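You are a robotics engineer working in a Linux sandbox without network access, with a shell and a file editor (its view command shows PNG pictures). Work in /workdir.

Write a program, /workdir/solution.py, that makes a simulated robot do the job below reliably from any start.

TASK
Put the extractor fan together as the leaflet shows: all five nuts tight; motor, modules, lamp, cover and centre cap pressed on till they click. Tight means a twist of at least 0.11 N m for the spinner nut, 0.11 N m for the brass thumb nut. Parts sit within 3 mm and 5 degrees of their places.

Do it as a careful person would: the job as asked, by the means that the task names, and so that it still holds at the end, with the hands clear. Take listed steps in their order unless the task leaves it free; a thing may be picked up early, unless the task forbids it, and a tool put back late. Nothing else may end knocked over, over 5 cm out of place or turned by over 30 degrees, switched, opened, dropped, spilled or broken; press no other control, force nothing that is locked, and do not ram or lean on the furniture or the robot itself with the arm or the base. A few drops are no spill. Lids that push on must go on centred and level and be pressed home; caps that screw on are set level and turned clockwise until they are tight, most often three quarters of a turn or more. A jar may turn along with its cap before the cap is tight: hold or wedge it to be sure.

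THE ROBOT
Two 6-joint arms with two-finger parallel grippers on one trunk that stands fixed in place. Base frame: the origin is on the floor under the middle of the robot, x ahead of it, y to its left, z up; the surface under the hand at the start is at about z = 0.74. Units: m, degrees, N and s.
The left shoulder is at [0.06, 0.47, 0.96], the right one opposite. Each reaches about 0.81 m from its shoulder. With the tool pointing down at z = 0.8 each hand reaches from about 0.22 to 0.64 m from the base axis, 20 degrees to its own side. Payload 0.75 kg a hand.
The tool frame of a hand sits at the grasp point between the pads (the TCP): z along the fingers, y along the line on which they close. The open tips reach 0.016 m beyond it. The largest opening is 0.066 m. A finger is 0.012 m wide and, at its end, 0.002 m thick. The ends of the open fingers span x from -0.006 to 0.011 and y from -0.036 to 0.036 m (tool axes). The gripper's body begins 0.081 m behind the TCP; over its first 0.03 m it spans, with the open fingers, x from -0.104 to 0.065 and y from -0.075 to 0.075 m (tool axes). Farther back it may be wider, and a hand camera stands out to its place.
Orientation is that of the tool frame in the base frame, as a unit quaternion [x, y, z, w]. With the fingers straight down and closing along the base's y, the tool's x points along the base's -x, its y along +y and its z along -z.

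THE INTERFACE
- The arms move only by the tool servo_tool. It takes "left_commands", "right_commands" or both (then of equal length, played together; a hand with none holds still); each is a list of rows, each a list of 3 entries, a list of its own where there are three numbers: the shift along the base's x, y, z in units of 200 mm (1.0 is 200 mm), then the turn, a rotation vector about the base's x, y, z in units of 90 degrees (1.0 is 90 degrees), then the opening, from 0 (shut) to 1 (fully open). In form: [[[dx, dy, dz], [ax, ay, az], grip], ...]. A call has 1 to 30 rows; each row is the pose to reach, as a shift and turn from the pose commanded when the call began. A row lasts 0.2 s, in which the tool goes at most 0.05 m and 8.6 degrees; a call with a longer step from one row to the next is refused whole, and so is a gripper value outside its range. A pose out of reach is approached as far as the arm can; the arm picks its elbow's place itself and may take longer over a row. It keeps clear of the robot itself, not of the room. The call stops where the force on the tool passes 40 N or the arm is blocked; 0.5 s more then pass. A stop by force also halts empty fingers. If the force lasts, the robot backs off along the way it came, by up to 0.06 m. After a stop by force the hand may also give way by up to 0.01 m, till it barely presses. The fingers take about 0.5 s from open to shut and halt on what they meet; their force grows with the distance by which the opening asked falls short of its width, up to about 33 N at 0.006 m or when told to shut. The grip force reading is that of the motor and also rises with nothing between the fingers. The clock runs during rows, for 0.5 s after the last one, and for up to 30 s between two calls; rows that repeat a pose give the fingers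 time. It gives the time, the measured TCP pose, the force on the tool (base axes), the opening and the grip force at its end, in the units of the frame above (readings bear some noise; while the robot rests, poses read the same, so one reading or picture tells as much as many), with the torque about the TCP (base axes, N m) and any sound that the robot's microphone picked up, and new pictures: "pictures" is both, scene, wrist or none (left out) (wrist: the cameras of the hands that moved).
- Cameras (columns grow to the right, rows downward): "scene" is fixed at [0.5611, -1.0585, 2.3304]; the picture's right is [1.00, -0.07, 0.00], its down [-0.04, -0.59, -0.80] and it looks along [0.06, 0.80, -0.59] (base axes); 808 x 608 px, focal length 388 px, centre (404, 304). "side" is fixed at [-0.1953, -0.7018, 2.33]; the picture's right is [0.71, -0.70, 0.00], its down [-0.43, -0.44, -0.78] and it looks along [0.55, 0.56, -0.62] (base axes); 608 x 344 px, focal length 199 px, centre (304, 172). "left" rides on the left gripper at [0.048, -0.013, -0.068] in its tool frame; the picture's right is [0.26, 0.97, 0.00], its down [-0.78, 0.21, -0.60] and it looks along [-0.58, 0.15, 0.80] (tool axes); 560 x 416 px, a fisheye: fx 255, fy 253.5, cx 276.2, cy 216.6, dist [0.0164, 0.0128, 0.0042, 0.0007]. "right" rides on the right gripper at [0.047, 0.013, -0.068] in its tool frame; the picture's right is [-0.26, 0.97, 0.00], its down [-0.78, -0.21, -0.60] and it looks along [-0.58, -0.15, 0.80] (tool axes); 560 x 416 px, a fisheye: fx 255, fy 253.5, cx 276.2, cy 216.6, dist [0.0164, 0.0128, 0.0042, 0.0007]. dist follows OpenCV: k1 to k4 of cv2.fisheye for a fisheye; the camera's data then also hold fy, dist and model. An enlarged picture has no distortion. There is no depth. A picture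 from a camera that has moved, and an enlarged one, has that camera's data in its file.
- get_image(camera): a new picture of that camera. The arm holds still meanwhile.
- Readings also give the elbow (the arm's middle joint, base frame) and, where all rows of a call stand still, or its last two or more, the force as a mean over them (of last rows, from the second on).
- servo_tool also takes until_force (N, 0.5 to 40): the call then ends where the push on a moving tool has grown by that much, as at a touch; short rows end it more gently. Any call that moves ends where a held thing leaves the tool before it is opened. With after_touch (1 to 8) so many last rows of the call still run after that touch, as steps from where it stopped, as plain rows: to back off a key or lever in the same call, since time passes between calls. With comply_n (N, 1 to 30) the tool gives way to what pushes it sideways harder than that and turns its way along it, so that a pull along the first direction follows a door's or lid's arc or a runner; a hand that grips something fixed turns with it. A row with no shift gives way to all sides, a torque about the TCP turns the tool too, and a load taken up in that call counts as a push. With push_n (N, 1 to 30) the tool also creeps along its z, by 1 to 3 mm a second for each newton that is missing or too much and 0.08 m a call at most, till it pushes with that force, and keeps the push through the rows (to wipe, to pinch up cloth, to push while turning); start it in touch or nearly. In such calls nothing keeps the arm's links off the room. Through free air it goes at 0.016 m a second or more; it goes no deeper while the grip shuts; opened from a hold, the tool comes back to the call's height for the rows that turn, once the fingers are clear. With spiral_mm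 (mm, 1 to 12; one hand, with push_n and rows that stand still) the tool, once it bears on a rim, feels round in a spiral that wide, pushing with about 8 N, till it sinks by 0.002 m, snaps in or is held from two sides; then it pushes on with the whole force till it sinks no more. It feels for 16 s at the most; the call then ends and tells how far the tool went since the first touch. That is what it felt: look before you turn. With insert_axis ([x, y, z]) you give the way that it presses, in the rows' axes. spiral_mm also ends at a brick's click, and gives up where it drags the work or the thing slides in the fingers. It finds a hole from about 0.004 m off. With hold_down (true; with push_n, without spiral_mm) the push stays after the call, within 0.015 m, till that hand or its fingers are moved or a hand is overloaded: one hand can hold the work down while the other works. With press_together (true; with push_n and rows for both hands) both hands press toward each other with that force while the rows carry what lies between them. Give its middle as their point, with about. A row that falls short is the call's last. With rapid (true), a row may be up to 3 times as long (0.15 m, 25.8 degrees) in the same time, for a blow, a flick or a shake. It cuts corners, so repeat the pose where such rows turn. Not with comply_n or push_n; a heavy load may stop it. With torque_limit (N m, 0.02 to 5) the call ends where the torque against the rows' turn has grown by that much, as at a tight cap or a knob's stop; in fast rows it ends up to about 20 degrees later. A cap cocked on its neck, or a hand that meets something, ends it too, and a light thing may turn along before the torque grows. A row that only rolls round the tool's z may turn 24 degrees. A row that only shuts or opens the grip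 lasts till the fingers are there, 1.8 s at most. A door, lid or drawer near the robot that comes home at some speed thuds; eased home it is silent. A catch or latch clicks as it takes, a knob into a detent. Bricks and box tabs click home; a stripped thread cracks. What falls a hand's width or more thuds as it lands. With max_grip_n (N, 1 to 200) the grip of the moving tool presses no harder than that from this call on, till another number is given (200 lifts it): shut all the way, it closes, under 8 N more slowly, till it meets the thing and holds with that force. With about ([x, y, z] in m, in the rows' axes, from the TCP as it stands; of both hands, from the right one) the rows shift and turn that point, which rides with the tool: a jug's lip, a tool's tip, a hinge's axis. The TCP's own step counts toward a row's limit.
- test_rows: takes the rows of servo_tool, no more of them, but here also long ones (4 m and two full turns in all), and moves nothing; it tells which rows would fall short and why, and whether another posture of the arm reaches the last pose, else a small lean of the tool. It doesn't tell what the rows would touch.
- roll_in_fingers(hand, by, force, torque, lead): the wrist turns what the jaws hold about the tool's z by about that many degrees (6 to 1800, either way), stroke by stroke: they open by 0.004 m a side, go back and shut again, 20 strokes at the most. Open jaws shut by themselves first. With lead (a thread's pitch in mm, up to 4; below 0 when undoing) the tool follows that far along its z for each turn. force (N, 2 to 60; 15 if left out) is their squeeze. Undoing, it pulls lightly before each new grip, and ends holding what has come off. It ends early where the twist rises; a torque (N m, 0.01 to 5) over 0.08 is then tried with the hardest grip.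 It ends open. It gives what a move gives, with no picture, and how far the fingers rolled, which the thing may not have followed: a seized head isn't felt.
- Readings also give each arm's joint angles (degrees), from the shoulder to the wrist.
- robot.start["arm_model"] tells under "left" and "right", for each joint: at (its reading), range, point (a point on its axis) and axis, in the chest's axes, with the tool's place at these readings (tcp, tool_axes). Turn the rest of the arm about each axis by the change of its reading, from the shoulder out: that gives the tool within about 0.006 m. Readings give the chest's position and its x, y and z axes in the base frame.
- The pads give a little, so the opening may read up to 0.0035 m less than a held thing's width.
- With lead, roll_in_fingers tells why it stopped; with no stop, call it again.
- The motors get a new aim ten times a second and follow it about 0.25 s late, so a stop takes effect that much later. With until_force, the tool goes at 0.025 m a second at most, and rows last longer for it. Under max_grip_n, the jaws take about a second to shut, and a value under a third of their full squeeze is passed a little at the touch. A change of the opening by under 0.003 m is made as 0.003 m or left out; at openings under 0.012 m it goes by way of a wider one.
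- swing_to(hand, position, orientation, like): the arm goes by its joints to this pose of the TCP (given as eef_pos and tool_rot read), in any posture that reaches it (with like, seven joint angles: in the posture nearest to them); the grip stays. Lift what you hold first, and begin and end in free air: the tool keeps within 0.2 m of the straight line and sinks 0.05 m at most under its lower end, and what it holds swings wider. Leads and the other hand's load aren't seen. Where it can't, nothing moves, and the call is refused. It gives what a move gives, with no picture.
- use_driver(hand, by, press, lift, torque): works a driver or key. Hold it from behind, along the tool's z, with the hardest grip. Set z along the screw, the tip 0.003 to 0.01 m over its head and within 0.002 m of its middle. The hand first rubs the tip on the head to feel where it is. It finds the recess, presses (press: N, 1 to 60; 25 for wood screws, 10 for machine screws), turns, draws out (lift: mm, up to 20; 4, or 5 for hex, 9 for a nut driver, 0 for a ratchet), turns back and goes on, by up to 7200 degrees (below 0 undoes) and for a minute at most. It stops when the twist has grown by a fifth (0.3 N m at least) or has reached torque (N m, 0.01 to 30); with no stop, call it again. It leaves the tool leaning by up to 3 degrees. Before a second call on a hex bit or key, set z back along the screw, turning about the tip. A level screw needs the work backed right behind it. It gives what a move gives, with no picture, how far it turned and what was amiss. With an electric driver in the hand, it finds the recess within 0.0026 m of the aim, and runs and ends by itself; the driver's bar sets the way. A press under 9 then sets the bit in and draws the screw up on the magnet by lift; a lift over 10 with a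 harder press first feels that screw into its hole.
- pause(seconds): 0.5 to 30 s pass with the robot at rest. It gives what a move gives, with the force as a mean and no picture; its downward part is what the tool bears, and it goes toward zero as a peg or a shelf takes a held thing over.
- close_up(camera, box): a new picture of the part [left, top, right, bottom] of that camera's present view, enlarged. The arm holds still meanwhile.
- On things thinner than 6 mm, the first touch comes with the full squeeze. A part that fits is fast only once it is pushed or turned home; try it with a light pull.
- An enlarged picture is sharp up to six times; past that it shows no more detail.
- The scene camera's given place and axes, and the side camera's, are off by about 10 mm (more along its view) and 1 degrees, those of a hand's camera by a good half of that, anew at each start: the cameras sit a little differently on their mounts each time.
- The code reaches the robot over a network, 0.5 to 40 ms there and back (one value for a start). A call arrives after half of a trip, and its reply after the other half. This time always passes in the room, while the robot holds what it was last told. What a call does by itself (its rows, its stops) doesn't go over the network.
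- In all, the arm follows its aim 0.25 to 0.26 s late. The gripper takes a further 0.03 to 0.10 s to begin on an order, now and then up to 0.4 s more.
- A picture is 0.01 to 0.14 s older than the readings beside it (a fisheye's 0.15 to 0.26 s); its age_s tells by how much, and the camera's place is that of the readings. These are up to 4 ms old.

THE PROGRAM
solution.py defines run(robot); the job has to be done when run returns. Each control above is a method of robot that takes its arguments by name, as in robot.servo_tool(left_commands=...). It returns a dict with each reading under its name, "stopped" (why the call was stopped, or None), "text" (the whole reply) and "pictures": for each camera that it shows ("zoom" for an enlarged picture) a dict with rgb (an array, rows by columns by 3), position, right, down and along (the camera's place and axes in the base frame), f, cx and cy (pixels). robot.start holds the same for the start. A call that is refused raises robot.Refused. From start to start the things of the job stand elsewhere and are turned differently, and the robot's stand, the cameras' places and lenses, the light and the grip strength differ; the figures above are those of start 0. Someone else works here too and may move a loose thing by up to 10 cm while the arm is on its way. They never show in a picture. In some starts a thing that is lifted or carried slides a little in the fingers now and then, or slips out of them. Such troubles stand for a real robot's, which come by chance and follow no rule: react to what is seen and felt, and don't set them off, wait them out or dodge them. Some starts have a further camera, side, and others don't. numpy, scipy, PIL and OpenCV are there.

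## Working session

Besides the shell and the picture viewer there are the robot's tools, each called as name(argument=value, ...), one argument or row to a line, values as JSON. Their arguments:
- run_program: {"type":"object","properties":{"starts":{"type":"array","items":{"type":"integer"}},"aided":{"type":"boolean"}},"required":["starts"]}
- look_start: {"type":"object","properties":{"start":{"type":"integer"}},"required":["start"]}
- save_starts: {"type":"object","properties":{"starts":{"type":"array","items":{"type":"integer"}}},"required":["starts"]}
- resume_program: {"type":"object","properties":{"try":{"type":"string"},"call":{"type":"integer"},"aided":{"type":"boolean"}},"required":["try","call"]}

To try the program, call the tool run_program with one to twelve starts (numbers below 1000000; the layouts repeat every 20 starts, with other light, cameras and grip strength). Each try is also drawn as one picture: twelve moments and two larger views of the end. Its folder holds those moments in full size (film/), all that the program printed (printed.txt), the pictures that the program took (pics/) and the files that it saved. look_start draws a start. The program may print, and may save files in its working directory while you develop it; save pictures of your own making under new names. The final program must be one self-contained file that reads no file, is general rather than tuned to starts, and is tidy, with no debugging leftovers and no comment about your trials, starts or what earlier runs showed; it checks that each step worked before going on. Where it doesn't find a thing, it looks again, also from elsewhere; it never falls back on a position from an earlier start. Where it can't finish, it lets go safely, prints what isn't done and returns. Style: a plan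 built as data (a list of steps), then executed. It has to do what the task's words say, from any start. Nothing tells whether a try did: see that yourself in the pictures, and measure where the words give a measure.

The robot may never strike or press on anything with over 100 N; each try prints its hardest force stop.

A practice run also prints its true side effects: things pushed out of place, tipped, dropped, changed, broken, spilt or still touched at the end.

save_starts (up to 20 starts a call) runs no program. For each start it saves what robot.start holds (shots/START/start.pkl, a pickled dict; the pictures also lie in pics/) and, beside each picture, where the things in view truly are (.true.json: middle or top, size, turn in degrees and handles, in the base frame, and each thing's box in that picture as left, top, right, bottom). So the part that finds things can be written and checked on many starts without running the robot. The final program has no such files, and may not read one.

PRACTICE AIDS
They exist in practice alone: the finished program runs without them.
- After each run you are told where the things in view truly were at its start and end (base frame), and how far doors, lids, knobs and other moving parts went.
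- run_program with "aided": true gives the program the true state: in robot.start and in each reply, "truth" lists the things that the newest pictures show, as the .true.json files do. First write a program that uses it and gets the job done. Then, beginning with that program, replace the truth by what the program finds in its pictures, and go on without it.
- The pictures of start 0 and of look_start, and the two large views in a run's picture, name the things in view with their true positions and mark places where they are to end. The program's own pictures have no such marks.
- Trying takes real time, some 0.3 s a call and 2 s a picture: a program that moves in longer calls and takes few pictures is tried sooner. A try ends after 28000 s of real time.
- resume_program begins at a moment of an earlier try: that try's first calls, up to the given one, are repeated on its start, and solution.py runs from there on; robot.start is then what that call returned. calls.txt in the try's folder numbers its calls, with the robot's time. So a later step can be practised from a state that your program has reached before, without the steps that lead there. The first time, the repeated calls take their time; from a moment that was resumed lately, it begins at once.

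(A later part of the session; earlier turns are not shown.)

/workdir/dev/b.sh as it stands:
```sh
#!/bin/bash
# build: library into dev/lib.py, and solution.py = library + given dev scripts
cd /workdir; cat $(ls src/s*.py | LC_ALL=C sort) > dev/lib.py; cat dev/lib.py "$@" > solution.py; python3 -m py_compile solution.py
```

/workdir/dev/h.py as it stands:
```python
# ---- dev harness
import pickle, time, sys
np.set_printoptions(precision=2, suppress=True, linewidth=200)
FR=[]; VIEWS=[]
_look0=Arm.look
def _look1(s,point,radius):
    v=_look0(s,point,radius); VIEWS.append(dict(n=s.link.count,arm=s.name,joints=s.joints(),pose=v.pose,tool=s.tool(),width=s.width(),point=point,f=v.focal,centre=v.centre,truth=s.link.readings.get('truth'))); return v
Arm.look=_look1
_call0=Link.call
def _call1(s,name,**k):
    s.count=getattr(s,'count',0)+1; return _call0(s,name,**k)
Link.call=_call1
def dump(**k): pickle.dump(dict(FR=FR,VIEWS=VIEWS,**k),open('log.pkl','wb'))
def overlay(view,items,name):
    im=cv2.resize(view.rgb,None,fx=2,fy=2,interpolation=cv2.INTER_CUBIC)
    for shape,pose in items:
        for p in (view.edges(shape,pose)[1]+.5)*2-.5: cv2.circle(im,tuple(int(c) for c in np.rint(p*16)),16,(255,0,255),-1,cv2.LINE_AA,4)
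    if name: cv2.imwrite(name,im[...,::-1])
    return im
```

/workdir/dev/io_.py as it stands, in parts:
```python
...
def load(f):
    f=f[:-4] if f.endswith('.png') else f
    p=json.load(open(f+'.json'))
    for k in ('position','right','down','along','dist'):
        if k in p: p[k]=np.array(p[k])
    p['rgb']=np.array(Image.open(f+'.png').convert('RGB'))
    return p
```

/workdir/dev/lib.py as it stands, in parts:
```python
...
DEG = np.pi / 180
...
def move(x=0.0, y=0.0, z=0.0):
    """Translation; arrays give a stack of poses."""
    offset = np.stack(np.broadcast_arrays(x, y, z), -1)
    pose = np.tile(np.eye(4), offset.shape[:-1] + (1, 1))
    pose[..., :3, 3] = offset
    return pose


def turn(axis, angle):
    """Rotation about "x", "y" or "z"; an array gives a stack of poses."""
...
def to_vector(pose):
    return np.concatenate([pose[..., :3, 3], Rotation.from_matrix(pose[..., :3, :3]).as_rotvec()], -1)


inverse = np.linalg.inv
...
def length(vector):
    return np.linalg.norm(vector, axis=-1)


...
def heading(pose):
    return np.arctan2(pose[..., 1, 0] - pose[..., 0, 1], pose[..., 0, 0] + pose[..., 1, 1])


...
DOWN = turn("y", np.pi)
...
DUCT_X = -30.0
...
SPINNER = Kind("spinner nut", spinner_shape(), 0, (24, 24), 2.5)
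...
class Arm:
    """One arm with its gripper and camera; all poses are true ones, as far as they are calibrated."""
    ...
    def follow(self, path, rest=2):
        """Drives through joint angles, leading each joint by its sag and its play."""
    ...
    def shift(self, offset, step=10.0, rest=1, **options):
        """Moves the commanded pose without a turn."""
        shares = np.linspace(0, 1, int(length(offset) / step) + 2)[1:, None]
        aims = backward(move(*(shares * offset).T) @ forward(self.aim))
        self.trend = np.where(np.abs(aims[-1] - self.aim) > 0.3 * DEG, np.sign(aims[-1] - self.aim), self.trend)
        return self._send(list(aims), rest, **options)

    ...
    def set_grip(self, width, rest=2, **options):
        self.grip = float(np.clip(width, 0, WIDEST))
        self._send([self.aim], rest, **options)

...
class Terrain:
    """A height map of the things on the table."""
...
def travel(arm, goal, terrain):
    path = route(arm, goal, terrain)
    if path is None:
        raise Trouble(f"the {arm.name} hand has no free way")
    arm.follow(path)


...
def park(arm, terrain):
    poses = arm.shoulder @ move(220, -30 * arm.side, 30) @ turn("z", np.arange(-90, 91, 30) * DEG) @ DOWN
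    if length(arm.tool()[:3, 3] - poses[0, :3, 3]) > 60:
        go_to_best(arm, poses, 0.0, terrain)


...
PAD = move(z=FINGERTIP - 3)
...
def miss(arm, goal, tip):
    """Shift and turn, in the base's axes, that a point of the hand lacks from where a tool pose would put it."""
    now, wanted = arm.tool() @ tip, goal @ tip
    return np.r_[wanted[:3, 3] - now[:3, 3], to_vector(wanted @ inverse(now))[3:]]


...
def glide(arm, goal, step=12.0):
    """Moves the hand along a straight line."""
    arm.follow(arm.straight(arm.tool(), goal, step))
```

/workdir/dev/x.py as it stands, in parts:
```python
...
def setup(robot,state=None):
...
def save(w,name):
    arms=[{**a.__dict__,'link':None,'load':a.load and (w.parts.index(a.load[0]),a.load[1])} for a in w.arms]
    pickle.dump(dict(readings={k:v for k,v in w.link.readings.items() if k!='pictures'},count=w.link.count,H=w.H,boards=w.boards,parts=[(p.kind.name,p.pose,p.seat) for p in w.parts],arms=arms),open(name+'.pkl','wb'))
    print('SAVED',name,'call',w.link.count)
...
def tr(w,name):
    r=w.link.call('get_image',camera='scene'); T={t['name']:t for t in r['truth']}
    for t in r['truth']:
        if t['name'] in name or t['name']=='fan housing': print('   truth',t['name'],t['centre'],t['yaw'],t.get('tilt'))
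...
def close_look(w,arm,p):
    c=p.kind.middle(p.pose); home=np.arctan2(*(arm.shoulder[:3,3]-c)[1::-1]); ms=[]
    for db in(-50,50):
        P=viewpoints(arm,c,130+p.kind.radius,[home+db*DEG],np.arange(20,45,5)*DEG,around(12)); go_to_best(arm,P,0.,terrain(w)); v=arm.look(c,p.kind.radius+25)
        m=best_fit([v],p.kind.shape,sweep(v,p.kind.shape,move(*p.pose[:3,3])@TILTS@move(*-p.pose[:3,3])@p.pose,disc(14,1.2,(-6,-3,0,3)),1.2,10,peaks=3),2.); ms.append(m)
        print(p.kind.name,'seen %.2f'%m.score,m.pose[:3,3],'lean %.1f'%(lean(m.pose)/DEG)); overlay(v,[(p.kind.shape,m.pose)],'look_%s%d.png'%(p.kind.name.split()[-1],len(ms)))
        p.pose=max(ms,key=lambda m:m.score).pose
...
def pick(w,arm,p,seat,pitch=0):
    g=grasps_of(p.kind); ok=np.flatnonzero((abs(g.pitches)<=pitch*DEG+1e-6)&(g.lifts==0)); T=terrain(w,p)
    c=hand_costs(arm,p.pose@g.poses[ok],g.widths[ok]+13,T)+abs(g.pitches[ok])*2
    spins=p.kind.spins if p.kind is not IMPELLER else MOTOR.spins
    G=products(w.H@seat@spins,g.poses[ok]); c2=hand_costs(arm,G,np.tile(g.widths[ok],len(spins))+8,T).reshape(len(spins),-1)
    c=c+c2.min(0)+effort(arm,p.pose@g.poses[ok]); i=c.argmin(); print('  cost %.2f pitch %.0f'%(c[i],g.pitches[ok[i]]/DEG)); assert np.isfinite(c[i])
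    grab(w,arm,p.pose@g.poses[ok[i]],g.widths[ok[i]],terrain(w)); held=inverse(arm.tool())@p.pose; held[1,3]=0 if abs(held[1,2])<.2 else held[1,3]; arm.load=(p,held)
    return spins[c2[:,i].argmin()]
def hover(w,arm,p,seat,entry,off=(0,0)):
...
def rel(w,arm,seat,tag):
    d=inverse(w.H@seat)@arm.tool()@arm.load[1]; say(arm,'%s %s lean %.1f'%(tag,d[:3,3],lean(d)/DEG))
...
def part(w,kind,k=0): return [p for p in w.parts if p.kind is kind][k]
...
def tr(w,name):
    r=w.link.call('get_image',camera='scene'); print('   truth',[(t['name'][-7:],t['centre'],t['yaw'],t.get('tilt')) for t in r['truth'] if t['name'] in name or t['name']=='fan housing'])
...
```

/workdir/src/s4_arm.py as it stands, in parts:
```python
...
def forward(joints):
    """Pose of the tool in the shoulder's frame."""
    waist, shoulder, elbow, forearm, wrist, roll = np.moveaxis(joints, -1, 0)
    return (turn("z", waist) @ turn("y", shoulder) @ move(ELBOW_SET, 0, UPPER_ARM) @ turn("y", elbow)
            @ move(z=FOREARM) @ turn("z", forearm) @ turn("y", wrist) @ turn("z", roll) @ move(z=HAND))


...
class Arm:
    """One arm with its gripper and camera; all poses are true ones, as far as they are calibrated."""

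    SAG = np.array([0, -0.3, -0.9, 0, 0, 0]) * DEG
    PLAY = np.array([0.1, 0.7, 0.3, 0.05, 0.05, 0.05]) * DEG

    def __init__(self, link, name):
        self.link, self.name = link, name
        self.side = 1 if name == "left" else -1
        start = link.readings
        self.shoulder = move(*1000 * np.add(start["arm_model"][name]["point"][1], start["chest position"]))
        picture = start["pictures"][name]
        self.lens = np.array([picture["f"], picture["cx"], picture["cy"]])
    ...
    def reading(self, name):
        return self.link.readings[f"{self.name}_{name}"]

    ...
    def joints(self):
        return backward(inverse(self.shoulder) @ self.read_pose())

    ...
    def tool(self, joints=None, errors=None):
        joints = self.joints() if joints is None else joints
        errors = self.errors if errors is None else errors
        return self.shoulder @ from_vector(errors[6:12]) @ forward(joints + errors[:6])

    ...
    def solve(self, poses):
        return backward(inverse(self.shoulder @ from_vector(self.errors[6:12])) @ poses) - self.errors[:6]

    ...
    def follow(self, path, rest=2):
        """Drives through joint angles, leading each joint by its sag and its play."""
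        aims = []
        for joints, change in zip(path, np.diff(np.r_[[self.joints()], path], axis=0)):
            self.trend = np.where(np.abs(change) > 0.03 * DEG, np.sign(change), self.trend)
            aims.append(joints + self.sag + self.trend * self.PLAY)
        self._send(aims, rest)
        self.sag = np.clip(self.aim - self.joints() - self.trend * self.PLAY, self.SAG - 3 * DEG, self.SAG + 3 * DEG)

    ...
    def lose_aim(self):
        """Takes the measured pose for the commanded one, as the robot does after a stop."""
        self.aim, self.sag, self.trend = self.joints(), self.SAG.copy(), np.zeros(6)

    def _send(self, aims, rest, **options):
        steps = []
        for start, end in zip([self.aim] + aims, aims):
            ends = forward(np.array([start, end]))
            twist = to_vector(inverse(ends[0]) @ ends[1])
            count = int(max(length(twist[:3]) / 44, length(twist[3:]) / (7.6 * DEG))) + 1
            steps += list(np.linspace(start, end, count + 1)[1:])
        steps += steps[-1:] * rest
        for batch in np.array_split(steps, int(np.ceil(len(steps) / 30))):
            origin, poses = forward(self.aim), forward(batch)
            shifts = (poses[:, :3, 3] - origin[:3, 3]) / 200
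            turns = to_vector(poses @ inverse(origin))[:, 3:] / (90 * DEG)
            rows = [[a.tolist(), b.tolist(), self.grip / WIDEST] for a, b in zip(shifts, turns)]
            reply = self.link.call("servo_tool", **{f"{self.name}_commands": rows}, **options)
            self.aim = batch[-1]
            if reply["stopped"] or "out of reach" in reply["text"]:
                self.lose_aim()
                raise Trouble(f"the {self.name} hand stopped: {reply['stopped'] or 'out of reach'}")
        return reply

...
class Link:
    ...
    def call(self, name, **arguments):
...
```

```bash
cd /workdir; head -9 runs/031_start0/printed.txt
```

```text
travel -1.1,0.2,29.7 lead [ 0.    0.85 -1.78  0.25  0.53  0.14] F [ 3.93 -0.15  4.4 ] roll -32
    reply 6.0 []
   took 0.7000000000000002
sync -0.8,0.4,22.4 lead [ 0.01 -0.13 -1.39  0.18  0.55  0.05] F [-26.02  -0.14  -2.1 ] roll -32
glide 2.2,1.6,-4.4 lead [-0.08 -0.41  0.02  0.04 -0.15  0.03] F [6.68 0.25 5.6 ] roll -32
half 1.6,1.8,-7.9 lead [-0.04 -0.57 -0.37 -0.12  0.27  0.7 ] F [-7.13 -0.23  1.1 ] roll 108
spin -0.5,-0.2,-9.0 lead [ 0.24 -0.69 -0.36 -0.33 -0.21 73.32] F [-25.25   1.03  -1.3 ] roll 175
half 0.1,-2.1,-8.8 lead [ 0.23 -0.74 -0.22  0.22 -0.2  71.84] F [ 3.74 -0.5   2.1 ] roll 37
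spin 0.5,-0.6,-12.8 lead [ 0.13 -0.86 -0.76  0.08  0.69 72.15] F [ 5.47 -0.67 -0.1 ] roll -104
```

```bash
cd /workdir; python3 - <<'E'
p='src/s4_arm.py'; s=open(p).read()
s=s.replace("SAG = np.array([0, -0.3, -0.9, 0, 0, 0]) * DEG","SAG = np.array([0, -1.2, -0.45, 0, 0, 0]) * DEG").replace("PLAY = np.array([0.1, 0.7, 0.3, 0.05, 0.05, 0.05]) * DEG","PLAY = np.array([0.1, 0.85, 0.45, 0.08, 0.08, 0.08]) * DEG")
s=s.replace("""        self.aim, self.sag, self.trend = self.joints(), self.SAG.copy(), np.zeros(6)
""","""        self.aim, self.trend = self.joints(), np.zeros(6)

    def reset_aim(self):
        \"\"\"Commands the pose that holds the arm where it is, so that the commanded pose is known again.\"\"\"
        self.aim, self.trend = self.joints() + self.sag, np.zeros(6)
        pose = self.shoulder @ forward(self.aim)
        self.link.call("swing_to", hand=self.name, position=(pose[:3, 3] / 1000).tolist(),
                       orientation=Rotation.from_matrix(pose[:3, :3]).as_quat().tolist(), like=self.reading("joint angles"))
""")
s=s.replace("self.SAG - 3 * DEG, self.SAG + 3 * DEG)","self.SAG - 1.2 * DEG, self.SAG + 1.2 * DEG)")
s=s.replace("""            count = int(max(length(twist[:3]) / 44, length(twist[3:]) / (7.6 * DEG))) + 1
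""","""            only_roll = np.allclose(start[:5], end[:5], rtol=0, atol=1e-9)
            count = int(abs(end[5] - start[5]) / (22 * DEG) if only_roll
                        else max(length(twist[:3]) / 44, length(twist[3:]) / (7.6 * DEG))) + 1
""")
s=s.replace("""            turns = to_vector(poses @ inverse(origin))[:, 3:] / (90 * DEG)
""","""            turns = to_vector(poses @ inverse(origin))[:, 3:] / (90 * DEG)
""")
open(p,'w').write(s)
E
cat > dev/e9.py <<'E'
def run(robot):
    w=setup(robot); link=w.link; arm=w.arms[0]; T=Terrain([]); tip=move(z=18); park(w.arms[1],T); arm.reset_aim()
    for R in (550,480):
        az=-np.arccos(270/R); r=np.array([np.cos(az),np.sin(az),0]); t=np.array([-r[1],r[0],0])
        goal=move(*(np.array([60,470,860])+R*r))@turn('z',az+np.pi-2.6)@DOWN; q=arm.solve(goal); q[5]=-150*DEG; goal=arm.tool(q)
        def e(tag): m=(arm.tool()@tip-goal@tip)[:3,3]; print(tag,'%.1f,%.1f,%.1f'%(m@r,m@t,m[2]),'lead',(arm.aim-arm.joints())/DEG,'F',(np.array([r,t,[0,0,1]])@link.readings['left_wrist_force']).round(),'roll %.0f'%(arm.joints()[5]/DEG))
        travel(arm,move(z=30)@goal,T); e('travel'); glide(arm,goal,5); e('glide'); arm.reset_aim(); e('reset')
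        for k in range(3):
            for a in ((-50,50,150,0,-150) if k==0 else (150,-150)): arm._send([np.r_[arm.aim[:5],a*DEG]],1); e('spin')
E
dev/b.sh dev/h.py dev/x.py dev/e9.py
```

```text
(no output)
```

run_program(
  starts=[0],
  aided=true,
)

```text
start 0: the program ran to its end; ended at 62 s after 26 calls; force stops 0; side effects: none; picture: runs/032_start0/film.png
truly, at the start (base frame, m): fan housing middle [0.442, -0.027, 0.779], turned -2.0 degrees; impeller middle [0.349, 0.444, 0.761], turned 164.0 degrees; fan grille middle [0.486, 0.338, 0.761], turned 177.0 degrees; fan motor middle [0.321, 0.216, 0.78], turned -125.0 degrees; spinner nut middle [0.534, 0.189, 0.758], turned 126.0 degrees; timer module middle [0.4, -0.192, 0.764], turned 178.0 degrees; humidity sensor middle [0.322, -0.421, 0.764], turned -19.0 degrees; pilot lamp middle [0.528, -0.367, 0.761], turned 161.0 degrees; terminal cover middle [0.381, -0.351, 0.767], turned -99.0 degrees; brass thumb nut middle [0.354, 0.291, 0.755], turned 48.0 degrees; brass thumb nut middle [0.468, 0.169, 0.75], turned 173.0 degrees; brass thumb nut middle [0.531, -0.23, 0.755], turned 30.0 degrees; brass thumb nut middle [0.577, -0.34, 0.755], turned -90.0 degrees; brass centre cap middle [0.303, -0.175, 0.752], turned 33.0 degrees; fan fittings board middle [0.433, -0.327, 0.744], turned -93.0 degrees; fan parts board middle [0.435, 0.319, 0.744], turned -93.0 degrees
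truly, at the end (base frame, m): fan housing middle [0.442, -0.027, 0.779], turned -2.0 degrees; impeller middle [0.349, 0.444, 0.761], turned 164.0 degrees; fan grille middle [0.486, 0.338, 0.761], turned 177.0 degrees; fan motor middle [0.321, 0.216, 0.78], turned -125.0 degrees; spinner nut middle [0.534, 0.189, 0.758], turned 126.0 degrees; timer module middle [0.4, -0.192, 0.764], turned 178.0 degrees; humidity sensor middle [0.322, -0.421, 0.764], turned -19.0 degrees; pilot lamp middle [0.528, -0.367, 0.761], turned 161.0 degrees; terminal cover middle [0.381, -0.351, 0.767], turned -99.0 degrees; brass thumb nut middle [0.354, 0.291, 0.755], turned 48.0 degrees; brass thumb nut middle [0.468, 0.169, 0.75], turned 173.0 degrees; brass thumb nut middle [0.531, -0.23, 0.755], turned 30.0 degrees; brass thumb nut middle [0.577, -0.34, 0.755], turned -90.0 degrees; brass centre cap middle [0.303, -0.175, 0.752], turned 33.0 degrees; fan parts board middle [0.435, 0.319, 0.744], turned -93.0 degrees; fan fittings board middle [0.433, -0.327, 0.744], turned -93.0 degrees
travel -1.4,-0.2,28.8 lead [ 0.16 -0.5  -0.39 -0.03 -0.44 -0.2 ] F [-17.  -0.  -0.] roll -150
glide 1.0,1.0,1.1 lead [ 0.09 -0.44  0.16 -0.12 -0.33 -0.17] F [ 6. -0.  6.] roll -150
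reset 1.0,0.7,-0.7 lead [-0.03 -1.37 -0.5  -0.08  0.06 -0.12] F [-5.  1. -1.] roll -150
spin 0.9,0.3,-0.1 lead [ 0.03 -1.2  -0.71 -0.11  0.2   0.24] F [-14.   1.  -3.] roll -50
spin 1.1,0.1,0.1 lead [-0.01 -1.23 -0.61  0.04  0.13  0.18] F [-2. -1.  0.] roll 50
spin 2.0,0.2,0.6 lead [-0.01 -1.28 -0.41  0.01  0.15  0.58] F [15.  1.  2.] roll 149
spin 1.1,0.2,0.6 lead [-0.05 -1.27 -0.42  0.15 -0.07 -0.46] F [-6.  1. -1.] roll 0
spin 1.3,0.4,0.7 lead [-0.04 -1.33 -0.29  0.03 -0.15 -0.21] F [6. 1. 1.] roll -150
spin 3.0,0.3,1.6 lead [-0.01 -1.32 -0.15  0.01  0.09  0.21] F [ 9. -0.  3.] roll 150
spin 2.3,0.5,1.2 lead [-0.03 -1.33 -0.21 -0.03 -0.02 -0.19] F [-5.  1. -1.] roll -150
spin 1.8,0.2,1.0 lead [-0.04 -1.29 -0.32  0.1  -0.01  0.17] F [5. 0. 0.] roll 150
spin 1.2,0.2,0.9 lead [-0.01 -1.28 -0.34  0.03 -0.15 -0.18] F [-10.  -2.  -2.] roll -150
travel 0.9,-0.6,26.8 lead [ 0.13 -2.72  0.48 -0.03 -0.33 -0.03] F [21. -1. -1.] roll -150
glide -0.5,0.9,4.1 lead [-0.   -0.43  0.32  0.03 -0.52 -0.13] F [5. 1. 6.] roll -150
reset -0.2,0.8,3.2 lead [-0.13 -1.33 -0.24  0.04 -0.15 -0.12] F [4. 0. 1.] roll -150
spin -0.8,0.6,3.5 lead [-0.06 -1.24 -0.33 -0.08 -0.23  0.28] F [-12.   1.  -3.] roll -50
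spin 0.1,0.5,3.4 lead [-0.1  -1.23 -0.38  0.05  0.08  0.12] F [-1.  0. -1.] roll 50
spin -1.0,0.6,3.5 lead [-0.06 -1.27 -0.28 -0.07 -0.33  0.09] F [-13.   0.  -2.] roll 150
spin 0.7,0.2,3.6 lead [-0.03 -1.24 -0.32 -0.02  0.15 -0.39] F [ 8.  0. -0.] roll 0
spin 0.1,-0.3,3.4 lead [ 0.01 -1.28 -0.29  0.02 -0.03 -0.5 ] F [-7.  0. -2.] roll -150
spin 0.8,0.1,3.7 lead [-0.01 -1.24 -0.29 -0.06  0.14  0.39] F [10.  1.  1.] roll 150
spin 0.1,-0.1,3.9 lead [-0.02 -1.24 -0.25  0.01 -0.12 -0.2 ] F [-8.  1. -2.] roll -150
spin 1.0,0.0,3.3 lead [-0.04 -1.25 -0.36  0.04  0.3  -0.03] F [ 7.  0. -1.] roll 150
spin -1.5,0.1,3.6 lead [ 0.04 -1.17 -0.43 -0.18 -0.28 -0.14] F [0. 0. 0.] roll -150
```

```bash
cd /workdir; head -5 runs/032_start0/printed.txt
```

```text
travel -1.4,-0.2,28.8 lead [ 0.16 -0.5  -0.39 -0.03 -0.44 -0.2 ] F [-17.  -0.  -0.] roll -150
glide 1.0,1.0,1.1 lead [ 0.09 -0.44  0.16 -0.12 -0.33 -0.17] F [ 6. -0.  6.] roll -150
reset 1.0,0.7,-0.7 lead [-0.03 -1.37 -0.5  -0.08  0.06 -0.12] F [-5.  1. -1.] roll -150
spin 0.9,0.3,-0.1 lead [ 0.03 -1.2  -0.71 -0.11  0.2   0.24] F [-14.   1.  -3.] roll -50
spin 1.1,0.1,0.1 lead [-0.01 -1.23 -0.61  0.04  0.13  0.18] F [-2. -1.  0.] roll 50
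```

```bash
cd /workdir; cat >> dev/x.py <<'E'
def rolled(arm,pose,roll):
    q=arm.solve(pose); q[5]=roll; return arm.tool(q)
def spin(arm,to,**k):
    try: r=arm._send([np.r_[arm.aim[:5],to*DEG]],0 if k else 1,**k); return False
    except Trouble as t: print('    ',t,'M',arm.reading('moment'),arm.link.readings.pop('heard',None)); return True
def centre(arm,goal,tip,tries=4):
    for k in range(tries):
        e=miss(arm,goal,tip)
        if length(e[:2])<.9 and abs(e[2])<1.2: break
        q=arm.solve(move(*e[:3])@arm.tool()) if k else arm.solve(rolled(arm,goal,arm.joints()[5])); arm.follow([q],1)
    return k,miss(arm,goal,tip)[:3]
E
cat > dev/e12.py <<'E'
def run(robot):
    w=setup(robot,'022_start0/imp_in'); L,R=w.arms; N=['spinner nut','impeller','fan motor']
    for a in w.arms: a.sag=Arm.SAG.copy(); a.reset_aim()
    p=part(w,SPINNER); seat=move(DUCT_X,0,61); close_look(w,L,p); pick(w,L,p,seat); seat=seat@turn('z',heading(inverse(w.H@seat)@rolled(L,w.H@seat@inverse(L.load[1]),-155*DEG)@L.load[1]))
    goal=hover(w,L,p,seat,6); save(w,'sp_hover'); held=L.load[1]
    for k in range(3): L.shift(np.array([0,0,-1.5])); rel(w,L,seat,'down')
    for k in range(9):
        if spin(L,155,torque_limit=.08): break
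        at=L.tool(); rel(w,L,seat,'rolled'); tr(w,N)
        L.grip=32; L._send([L.joints()+L.sag],1); L.trend*=0; spin(L,-155); print('    centre',centre(L,at,PAD)); L.set_grip(0); L.shift(np.array([0,0,-5.]))
    rel(w,L,seat,'snug'); tr(w,N); save(w,'sp_snug')
E
dev/b.sh dev/h.py dev/x.py dev/e12.py
```

```text
(no output)
```

resume_program(
  try="022_start0",
  call=65,
  aided=true,
)

```text
start 0: the program ran to its end; ended at 256 s after 80 calls; force stops 0; side effects: xf spinner is still touched; picture: runs/033_start0/film.png
truly, at the start (base frame, m): fan housing middle [0.442, -0.027, 0.779], turned -2.0 degrees; impeller middle [0.349, 0.444, 0.761], turned 164.0 degrees; fan grille middle [0.486, 0.338, 0.761], turned 177.0 degrees; fan motor middle [0.321, 0.216, 0.78], turned -125.0 degrees; spinner nut middle [0.534, 0.189, 0.758], turned 126.0 degrees; timer module middle [0.4, -0.192, 0.764], turned 178.0 degrees; humidity sensor middle [0.322, -0.421, 0.764], turned -19.0 degrees; pilot lamp middle [0.528, -0.367, 0.761], turned 161.0 degrees; terminal cover middle [0.381, -0.351, 0.767], turned -99.0 degrees; brass thumb nut middle [0.354, 0.291, 0.755], turned 48.0 degrees; brass thumb nut middle [0.468, 0.169, 0.75], turned 173.0 degrees; brass thumb nut middle [0.531, -0.23, 0.755], turned 30.0 degrees; brass thumb nut middle [0.577, -0.34, 0.755], turned -90.0 degrees; brass centre cap middle [0.303, -0.175, 0.752], turned 33.0 degrees; fan fittings board middle [0.433, -0.327, 0.744], turned -93.0 degrees; fan parts board middle [0.435, 0.319, 0.744], turned -93.0 degrees
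truly, at the end (base frame, m): fan housing middle [0.379, -0.023, 0.779], turned -62.0 degrees; impeller middle [0.366, 0.005, 0.789], turned 52.0 degrees; fan grille middle [0.486, 0.338, 0.761], turned 177.0 degrees; fan motor middle [0.365, 0.003, 0.778], turned 43.0 degrees; spinner nut middle [0.365, 0.003, 0.81], turned -139.0 degrees; timer module middle [0.4, -0.192, 0.764], turned 178.0 degrees; humidity sensor middle [0.322, -0.421, 0.764], turned -19.0 degrees; pilot lamp middle [0.528, -0.367, 0.761], turned 161.0 degrees; terminal cover middle [0.381, -0.351, 0.767], turned -99.0 degrees; brass thumb nut middle [0.354, 0.291, 0.755], turned 48.0 degrees; brass thumb nut middle [0.468, 0.169, 0.75], turned 173.0 degrees; brass thumb nut middle [0.531, -0.23, 0.755], turned 30.0 degrees; brass thumb nut middle [0.577, -0.34, 0.755], turned -90.0 degrees; brass centre cap middle [0.303, -0.175, 0.752], turned 33.0 degrees; fan fittings board middle [0.433, -0.327, 0.744], turned -93.0 degrees; fan parts board middle [0.435, 0.319, 0.744], turned -93.0 degrees
23.0
   truth [('housing', [0.37, -0.019, 0.779], -58.0, 0), ('mpeller', [0.356, 0.008, 0.789], 56.0, 0), ('n motor', [0.354, 0.007, 0.778], 48.0, 0), ('ner nut', [0.354, 0.007, 0.815], -87.0, 0)]
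    centre (3, array([-1.68, -0.47, -1.49]))
   rolled [-0.44  0.93  4.9 ] lean 1.2 F [3.5, -5.9, 0.2] w 22.1
   truth [('housing', [0.371, -0.018, 0.78], -58.0, 0), ('mpeller', [0.356, 0.009, 0.789], 56.0, 0), ('n motor', [0.355, 0.007, 0.778], 48.0, 0), ('ner nut', [0.355, 0.007, 0.814], -35.0, 0)]
    centre (2, array([ 0.72, -0.43,  0.88]))
   rolled [-0.39  1.94  2.51] lean 1.3 F [-11.5, 18.4, 4.3] w 22.7
   truth [('housing', [0.372, -0.019, 0.779], -59.0, 0), ('mpeller', [0.357, 0.008, 0.789], 55.0, 0), ('n motor', [0.356, 0.006, 0.778], 47.0, 0), ('ner nut', [0.356, 0.006, 0.813], 14.0, 0)]
    centre (0, array([-0.43,  0.09, -0.29]))
   rolled [-0.63  3.81  1.95] lean 1.8 F [-4.6, 7.4, 0.0] w 22.7
   truth [('housing', [0.372, -0.02, 0.779], -60.0, 0), ('mpeller', [0.359, 0.007, 0.789], 55.0, 0), ('n motor', [0.357, 0.005, 0.778], 46.0, 0), ('ner nut', [0.357, 0.005, 0.813], 67.0, 0)]
    centre (1, array([-0.31,  0.82, -0.59]))
   rolled [-1.96  4.98  1.7 ] lean 2.4 F [1.2, -2.7, -0.4] w 22.4
   truth [('housing', [0.373, -0.02, 0.779], -60.0, 0), ('mpeller', [0.359, 0.007, 0.789], 55.0, 0), ('n motor', [0.358, 0.006, 0.778], 46.0, 0), ('ner nut', [0.358, 0.006, 0.812], 115.0, 0)]
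    centre (0, array([-0.32,  0.28, -0.09]))
   rolled [-2.59  7.66  1.02] lean 3.1 F [-0.4, 0.0, 0.3] w 23.0
   truth [('housing', [0.375, -0.022, 0.779], -61.0, 0), ('mpeller', [0.362, 0.006, 0.789], 53.0, 0), ('n motor', [0.36, 0.005, 0.778], 45.0, 0), ('ner nut', [0.36, 0.005, 0.811], 167.0, 0)]
    centre (3, array([-1.55,  0.97, -1.96]))
   rolled [-4.85 12.24  1.04] lean 3.8 F [-3.3, 6.9, 2.3] w 22.4
   truth [('housing', [0.378, -0.023, 0.78], -62.0, 0), ('mpeller', [0.365, 0.004, 0.789], 52.0, 0), ('n motor', [0.364, 0.003, 0.778], 43.0, 0), ('ner nut', [0.364, 0.003, 0.81], -141.0, 0)]
    centre (1, array([ 0.29,  0.07, -0.6 ]))
     the left hand stopped: stopped in row 3 (left hand): the torque grew by the amount asked; the commanded pose is now the measured one M [0.06, 0.02, -0.04] snap
   snug [-4.02 11.71  0.92] lean 3.0 F [-1.1, 2.2, -1.0] w 22.7
   truth [('housing', [0.379, -0.023, 0.779], -62.0, 0), ('mpeller', [0.366, 0.005, 0.789], 52.0, 0), ('n motor', [0.365, 0.003, 0.778], 43.0, 0), ('ner nut', [0.365, 0.003, 0.81], -139.0, 0)]
SAVED sp_snug call 145
```

```bash
cd /workdir; head -16 runs/033_start0/printed.txt
```

```text
spinner nut seen 0.66 [524.67 184.21 748.86] lean 0.4
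spinner nut seen 0.59 [527.21 184.08 749.6 ] lean 15.9
  cost 0.77 pitch 0
   grip miss [ 0.4  -0.48  0.77] F [4.8, -3.2, 2.2] w 23.0
  hover part 0.55 [ 0.41 -0.07 -0.08] [-0.43 -0.84  0.  ] housing 0.65 [ 0.24 -0.7  -0.49] [-0.06 -0.05  0.08]
   aligned [-0.05 -0.44  6.77] lean 0.5 F [-1.7, 1.6, 4.8] w 23.0
SAVED sp_hover call 86
   down [0.25 0.   5.38] lean 0.5 F [1.6, -2.1, 7.0] w 23.0
   down [0.09 0.17 5.36] lean 0.4 F [-0.5, 0.8, 8.7] w 23.0
   down [0.14 0.28 5.35] lean 0.3 F [3.7, -6.7, 11.1] w 23.0
   rolled [0.66 1.21 4.04] lean 0.7 F [4.1, -3.6, 9.6] w 23.0
   truth [('housing', [0.37, -0.019, 0.779], -58.0, 0), ('mpeller', [0.356, 0.008, 0.789], 56.0, 0), ('n motor', [0.354, 0.007, 0.778], 48.0, 0), ('ner nut', [0.354, 0.007, 0.815], -87.0, 0)]
    centre (3, array([-1.68, -0.47, -1.49]))
   rolled [-0.44  0.93  4.9 ] lean 1.2 F [3.5, -5.9, 0.2] w 22.1
   truth [('housing', [0.371, -0.018, 0.78], -58.0, 0), ('mpeller', [0.356, 0.009, 0.789], 56.0, 0), ('n motor', [0.355, 0.007, 0.778], 48.0, 0), ('ner nut', [0.355, 0.007, 0.814], -35.0, 0)]
    centre (2, array([ 0.72, -0.43,  0.88]))
```

```bash
cd /workdir; ls; ls src dev; wc -l src/*.py dev/*.py; cat dev/b.sh
```

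```text
__pycache__
dev
pics
runs
shots
solution.py
src
start0
t_list.py
dev:
__pycache__
a7.py
a8.py
a9.py
b.sh
cal0.pkl
cal0.py
e1.py
e10.py
e11.py
e12.py
e2.py
e3.py
e4.py
e5.py
e6.py
e7.py
e8.py
e9.py
h.py
io_.py
kin.py
lib.py
m_f.py
m_g.py
m_h.py
m_p.py
m_q.py
m_r.py
mfit.py
mk.sh
mont.py
q.py
x.py
xlib.py

src:
s1_geometry.py
s2_models.py
s2_parts.py
s3_vision.py
s4_arm.py
s5_motion.py
s6_hands.py
   110 src/s1_geometry.py
   246 src/s2_models.py
    33 src/s2_parts.py
   171 src/s3_vision.py
   183 src/s4_arm.py
   200 src/s5_motion.py
    76 src/s6_hands.py
    18 dev/a7.py
    33 dev/a8.py
     9 dev/a9.py
    12 dev/cal0.py
    11 dev/e1.py
    17 dev/e10.py
    16 dev/e11.py
    11 dev/e12.py
    25 dev/e2.py
    23 dev/e3.py
    16 dev/e4.py
    27 dev/e5.py
    31 dev/e6.py
     8 dev/e7.py
    37 dev/e8.py
     9 dev/e9.py
    19 dev/h.py
     9 dev/io_.py
    37 dev/kin.py
  1019 dev/lib.py
    18 dev/m_f.py
    40 dev/m_g.py
    28 dev/m_h.py
    52 dev/m_p.py
    22 dev/m_q.py
    75 dev/m_r.py
   146 dev/mfit.py
    12 dev/mont.py
    22 dev/q.py
   111 dev/x.py
    61 dev/xlib.py
  2993 total
#!/bin/bash
# build: library into dev/lib.py, and solution.py = library + given dev scripts
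cd /workdir; cat $(ls src/s*.py | LC_ALL=C sort) > dev/lib.py; cat dev/lib.py "$@" > solution.py; python3 -m py_compile solution.py
```

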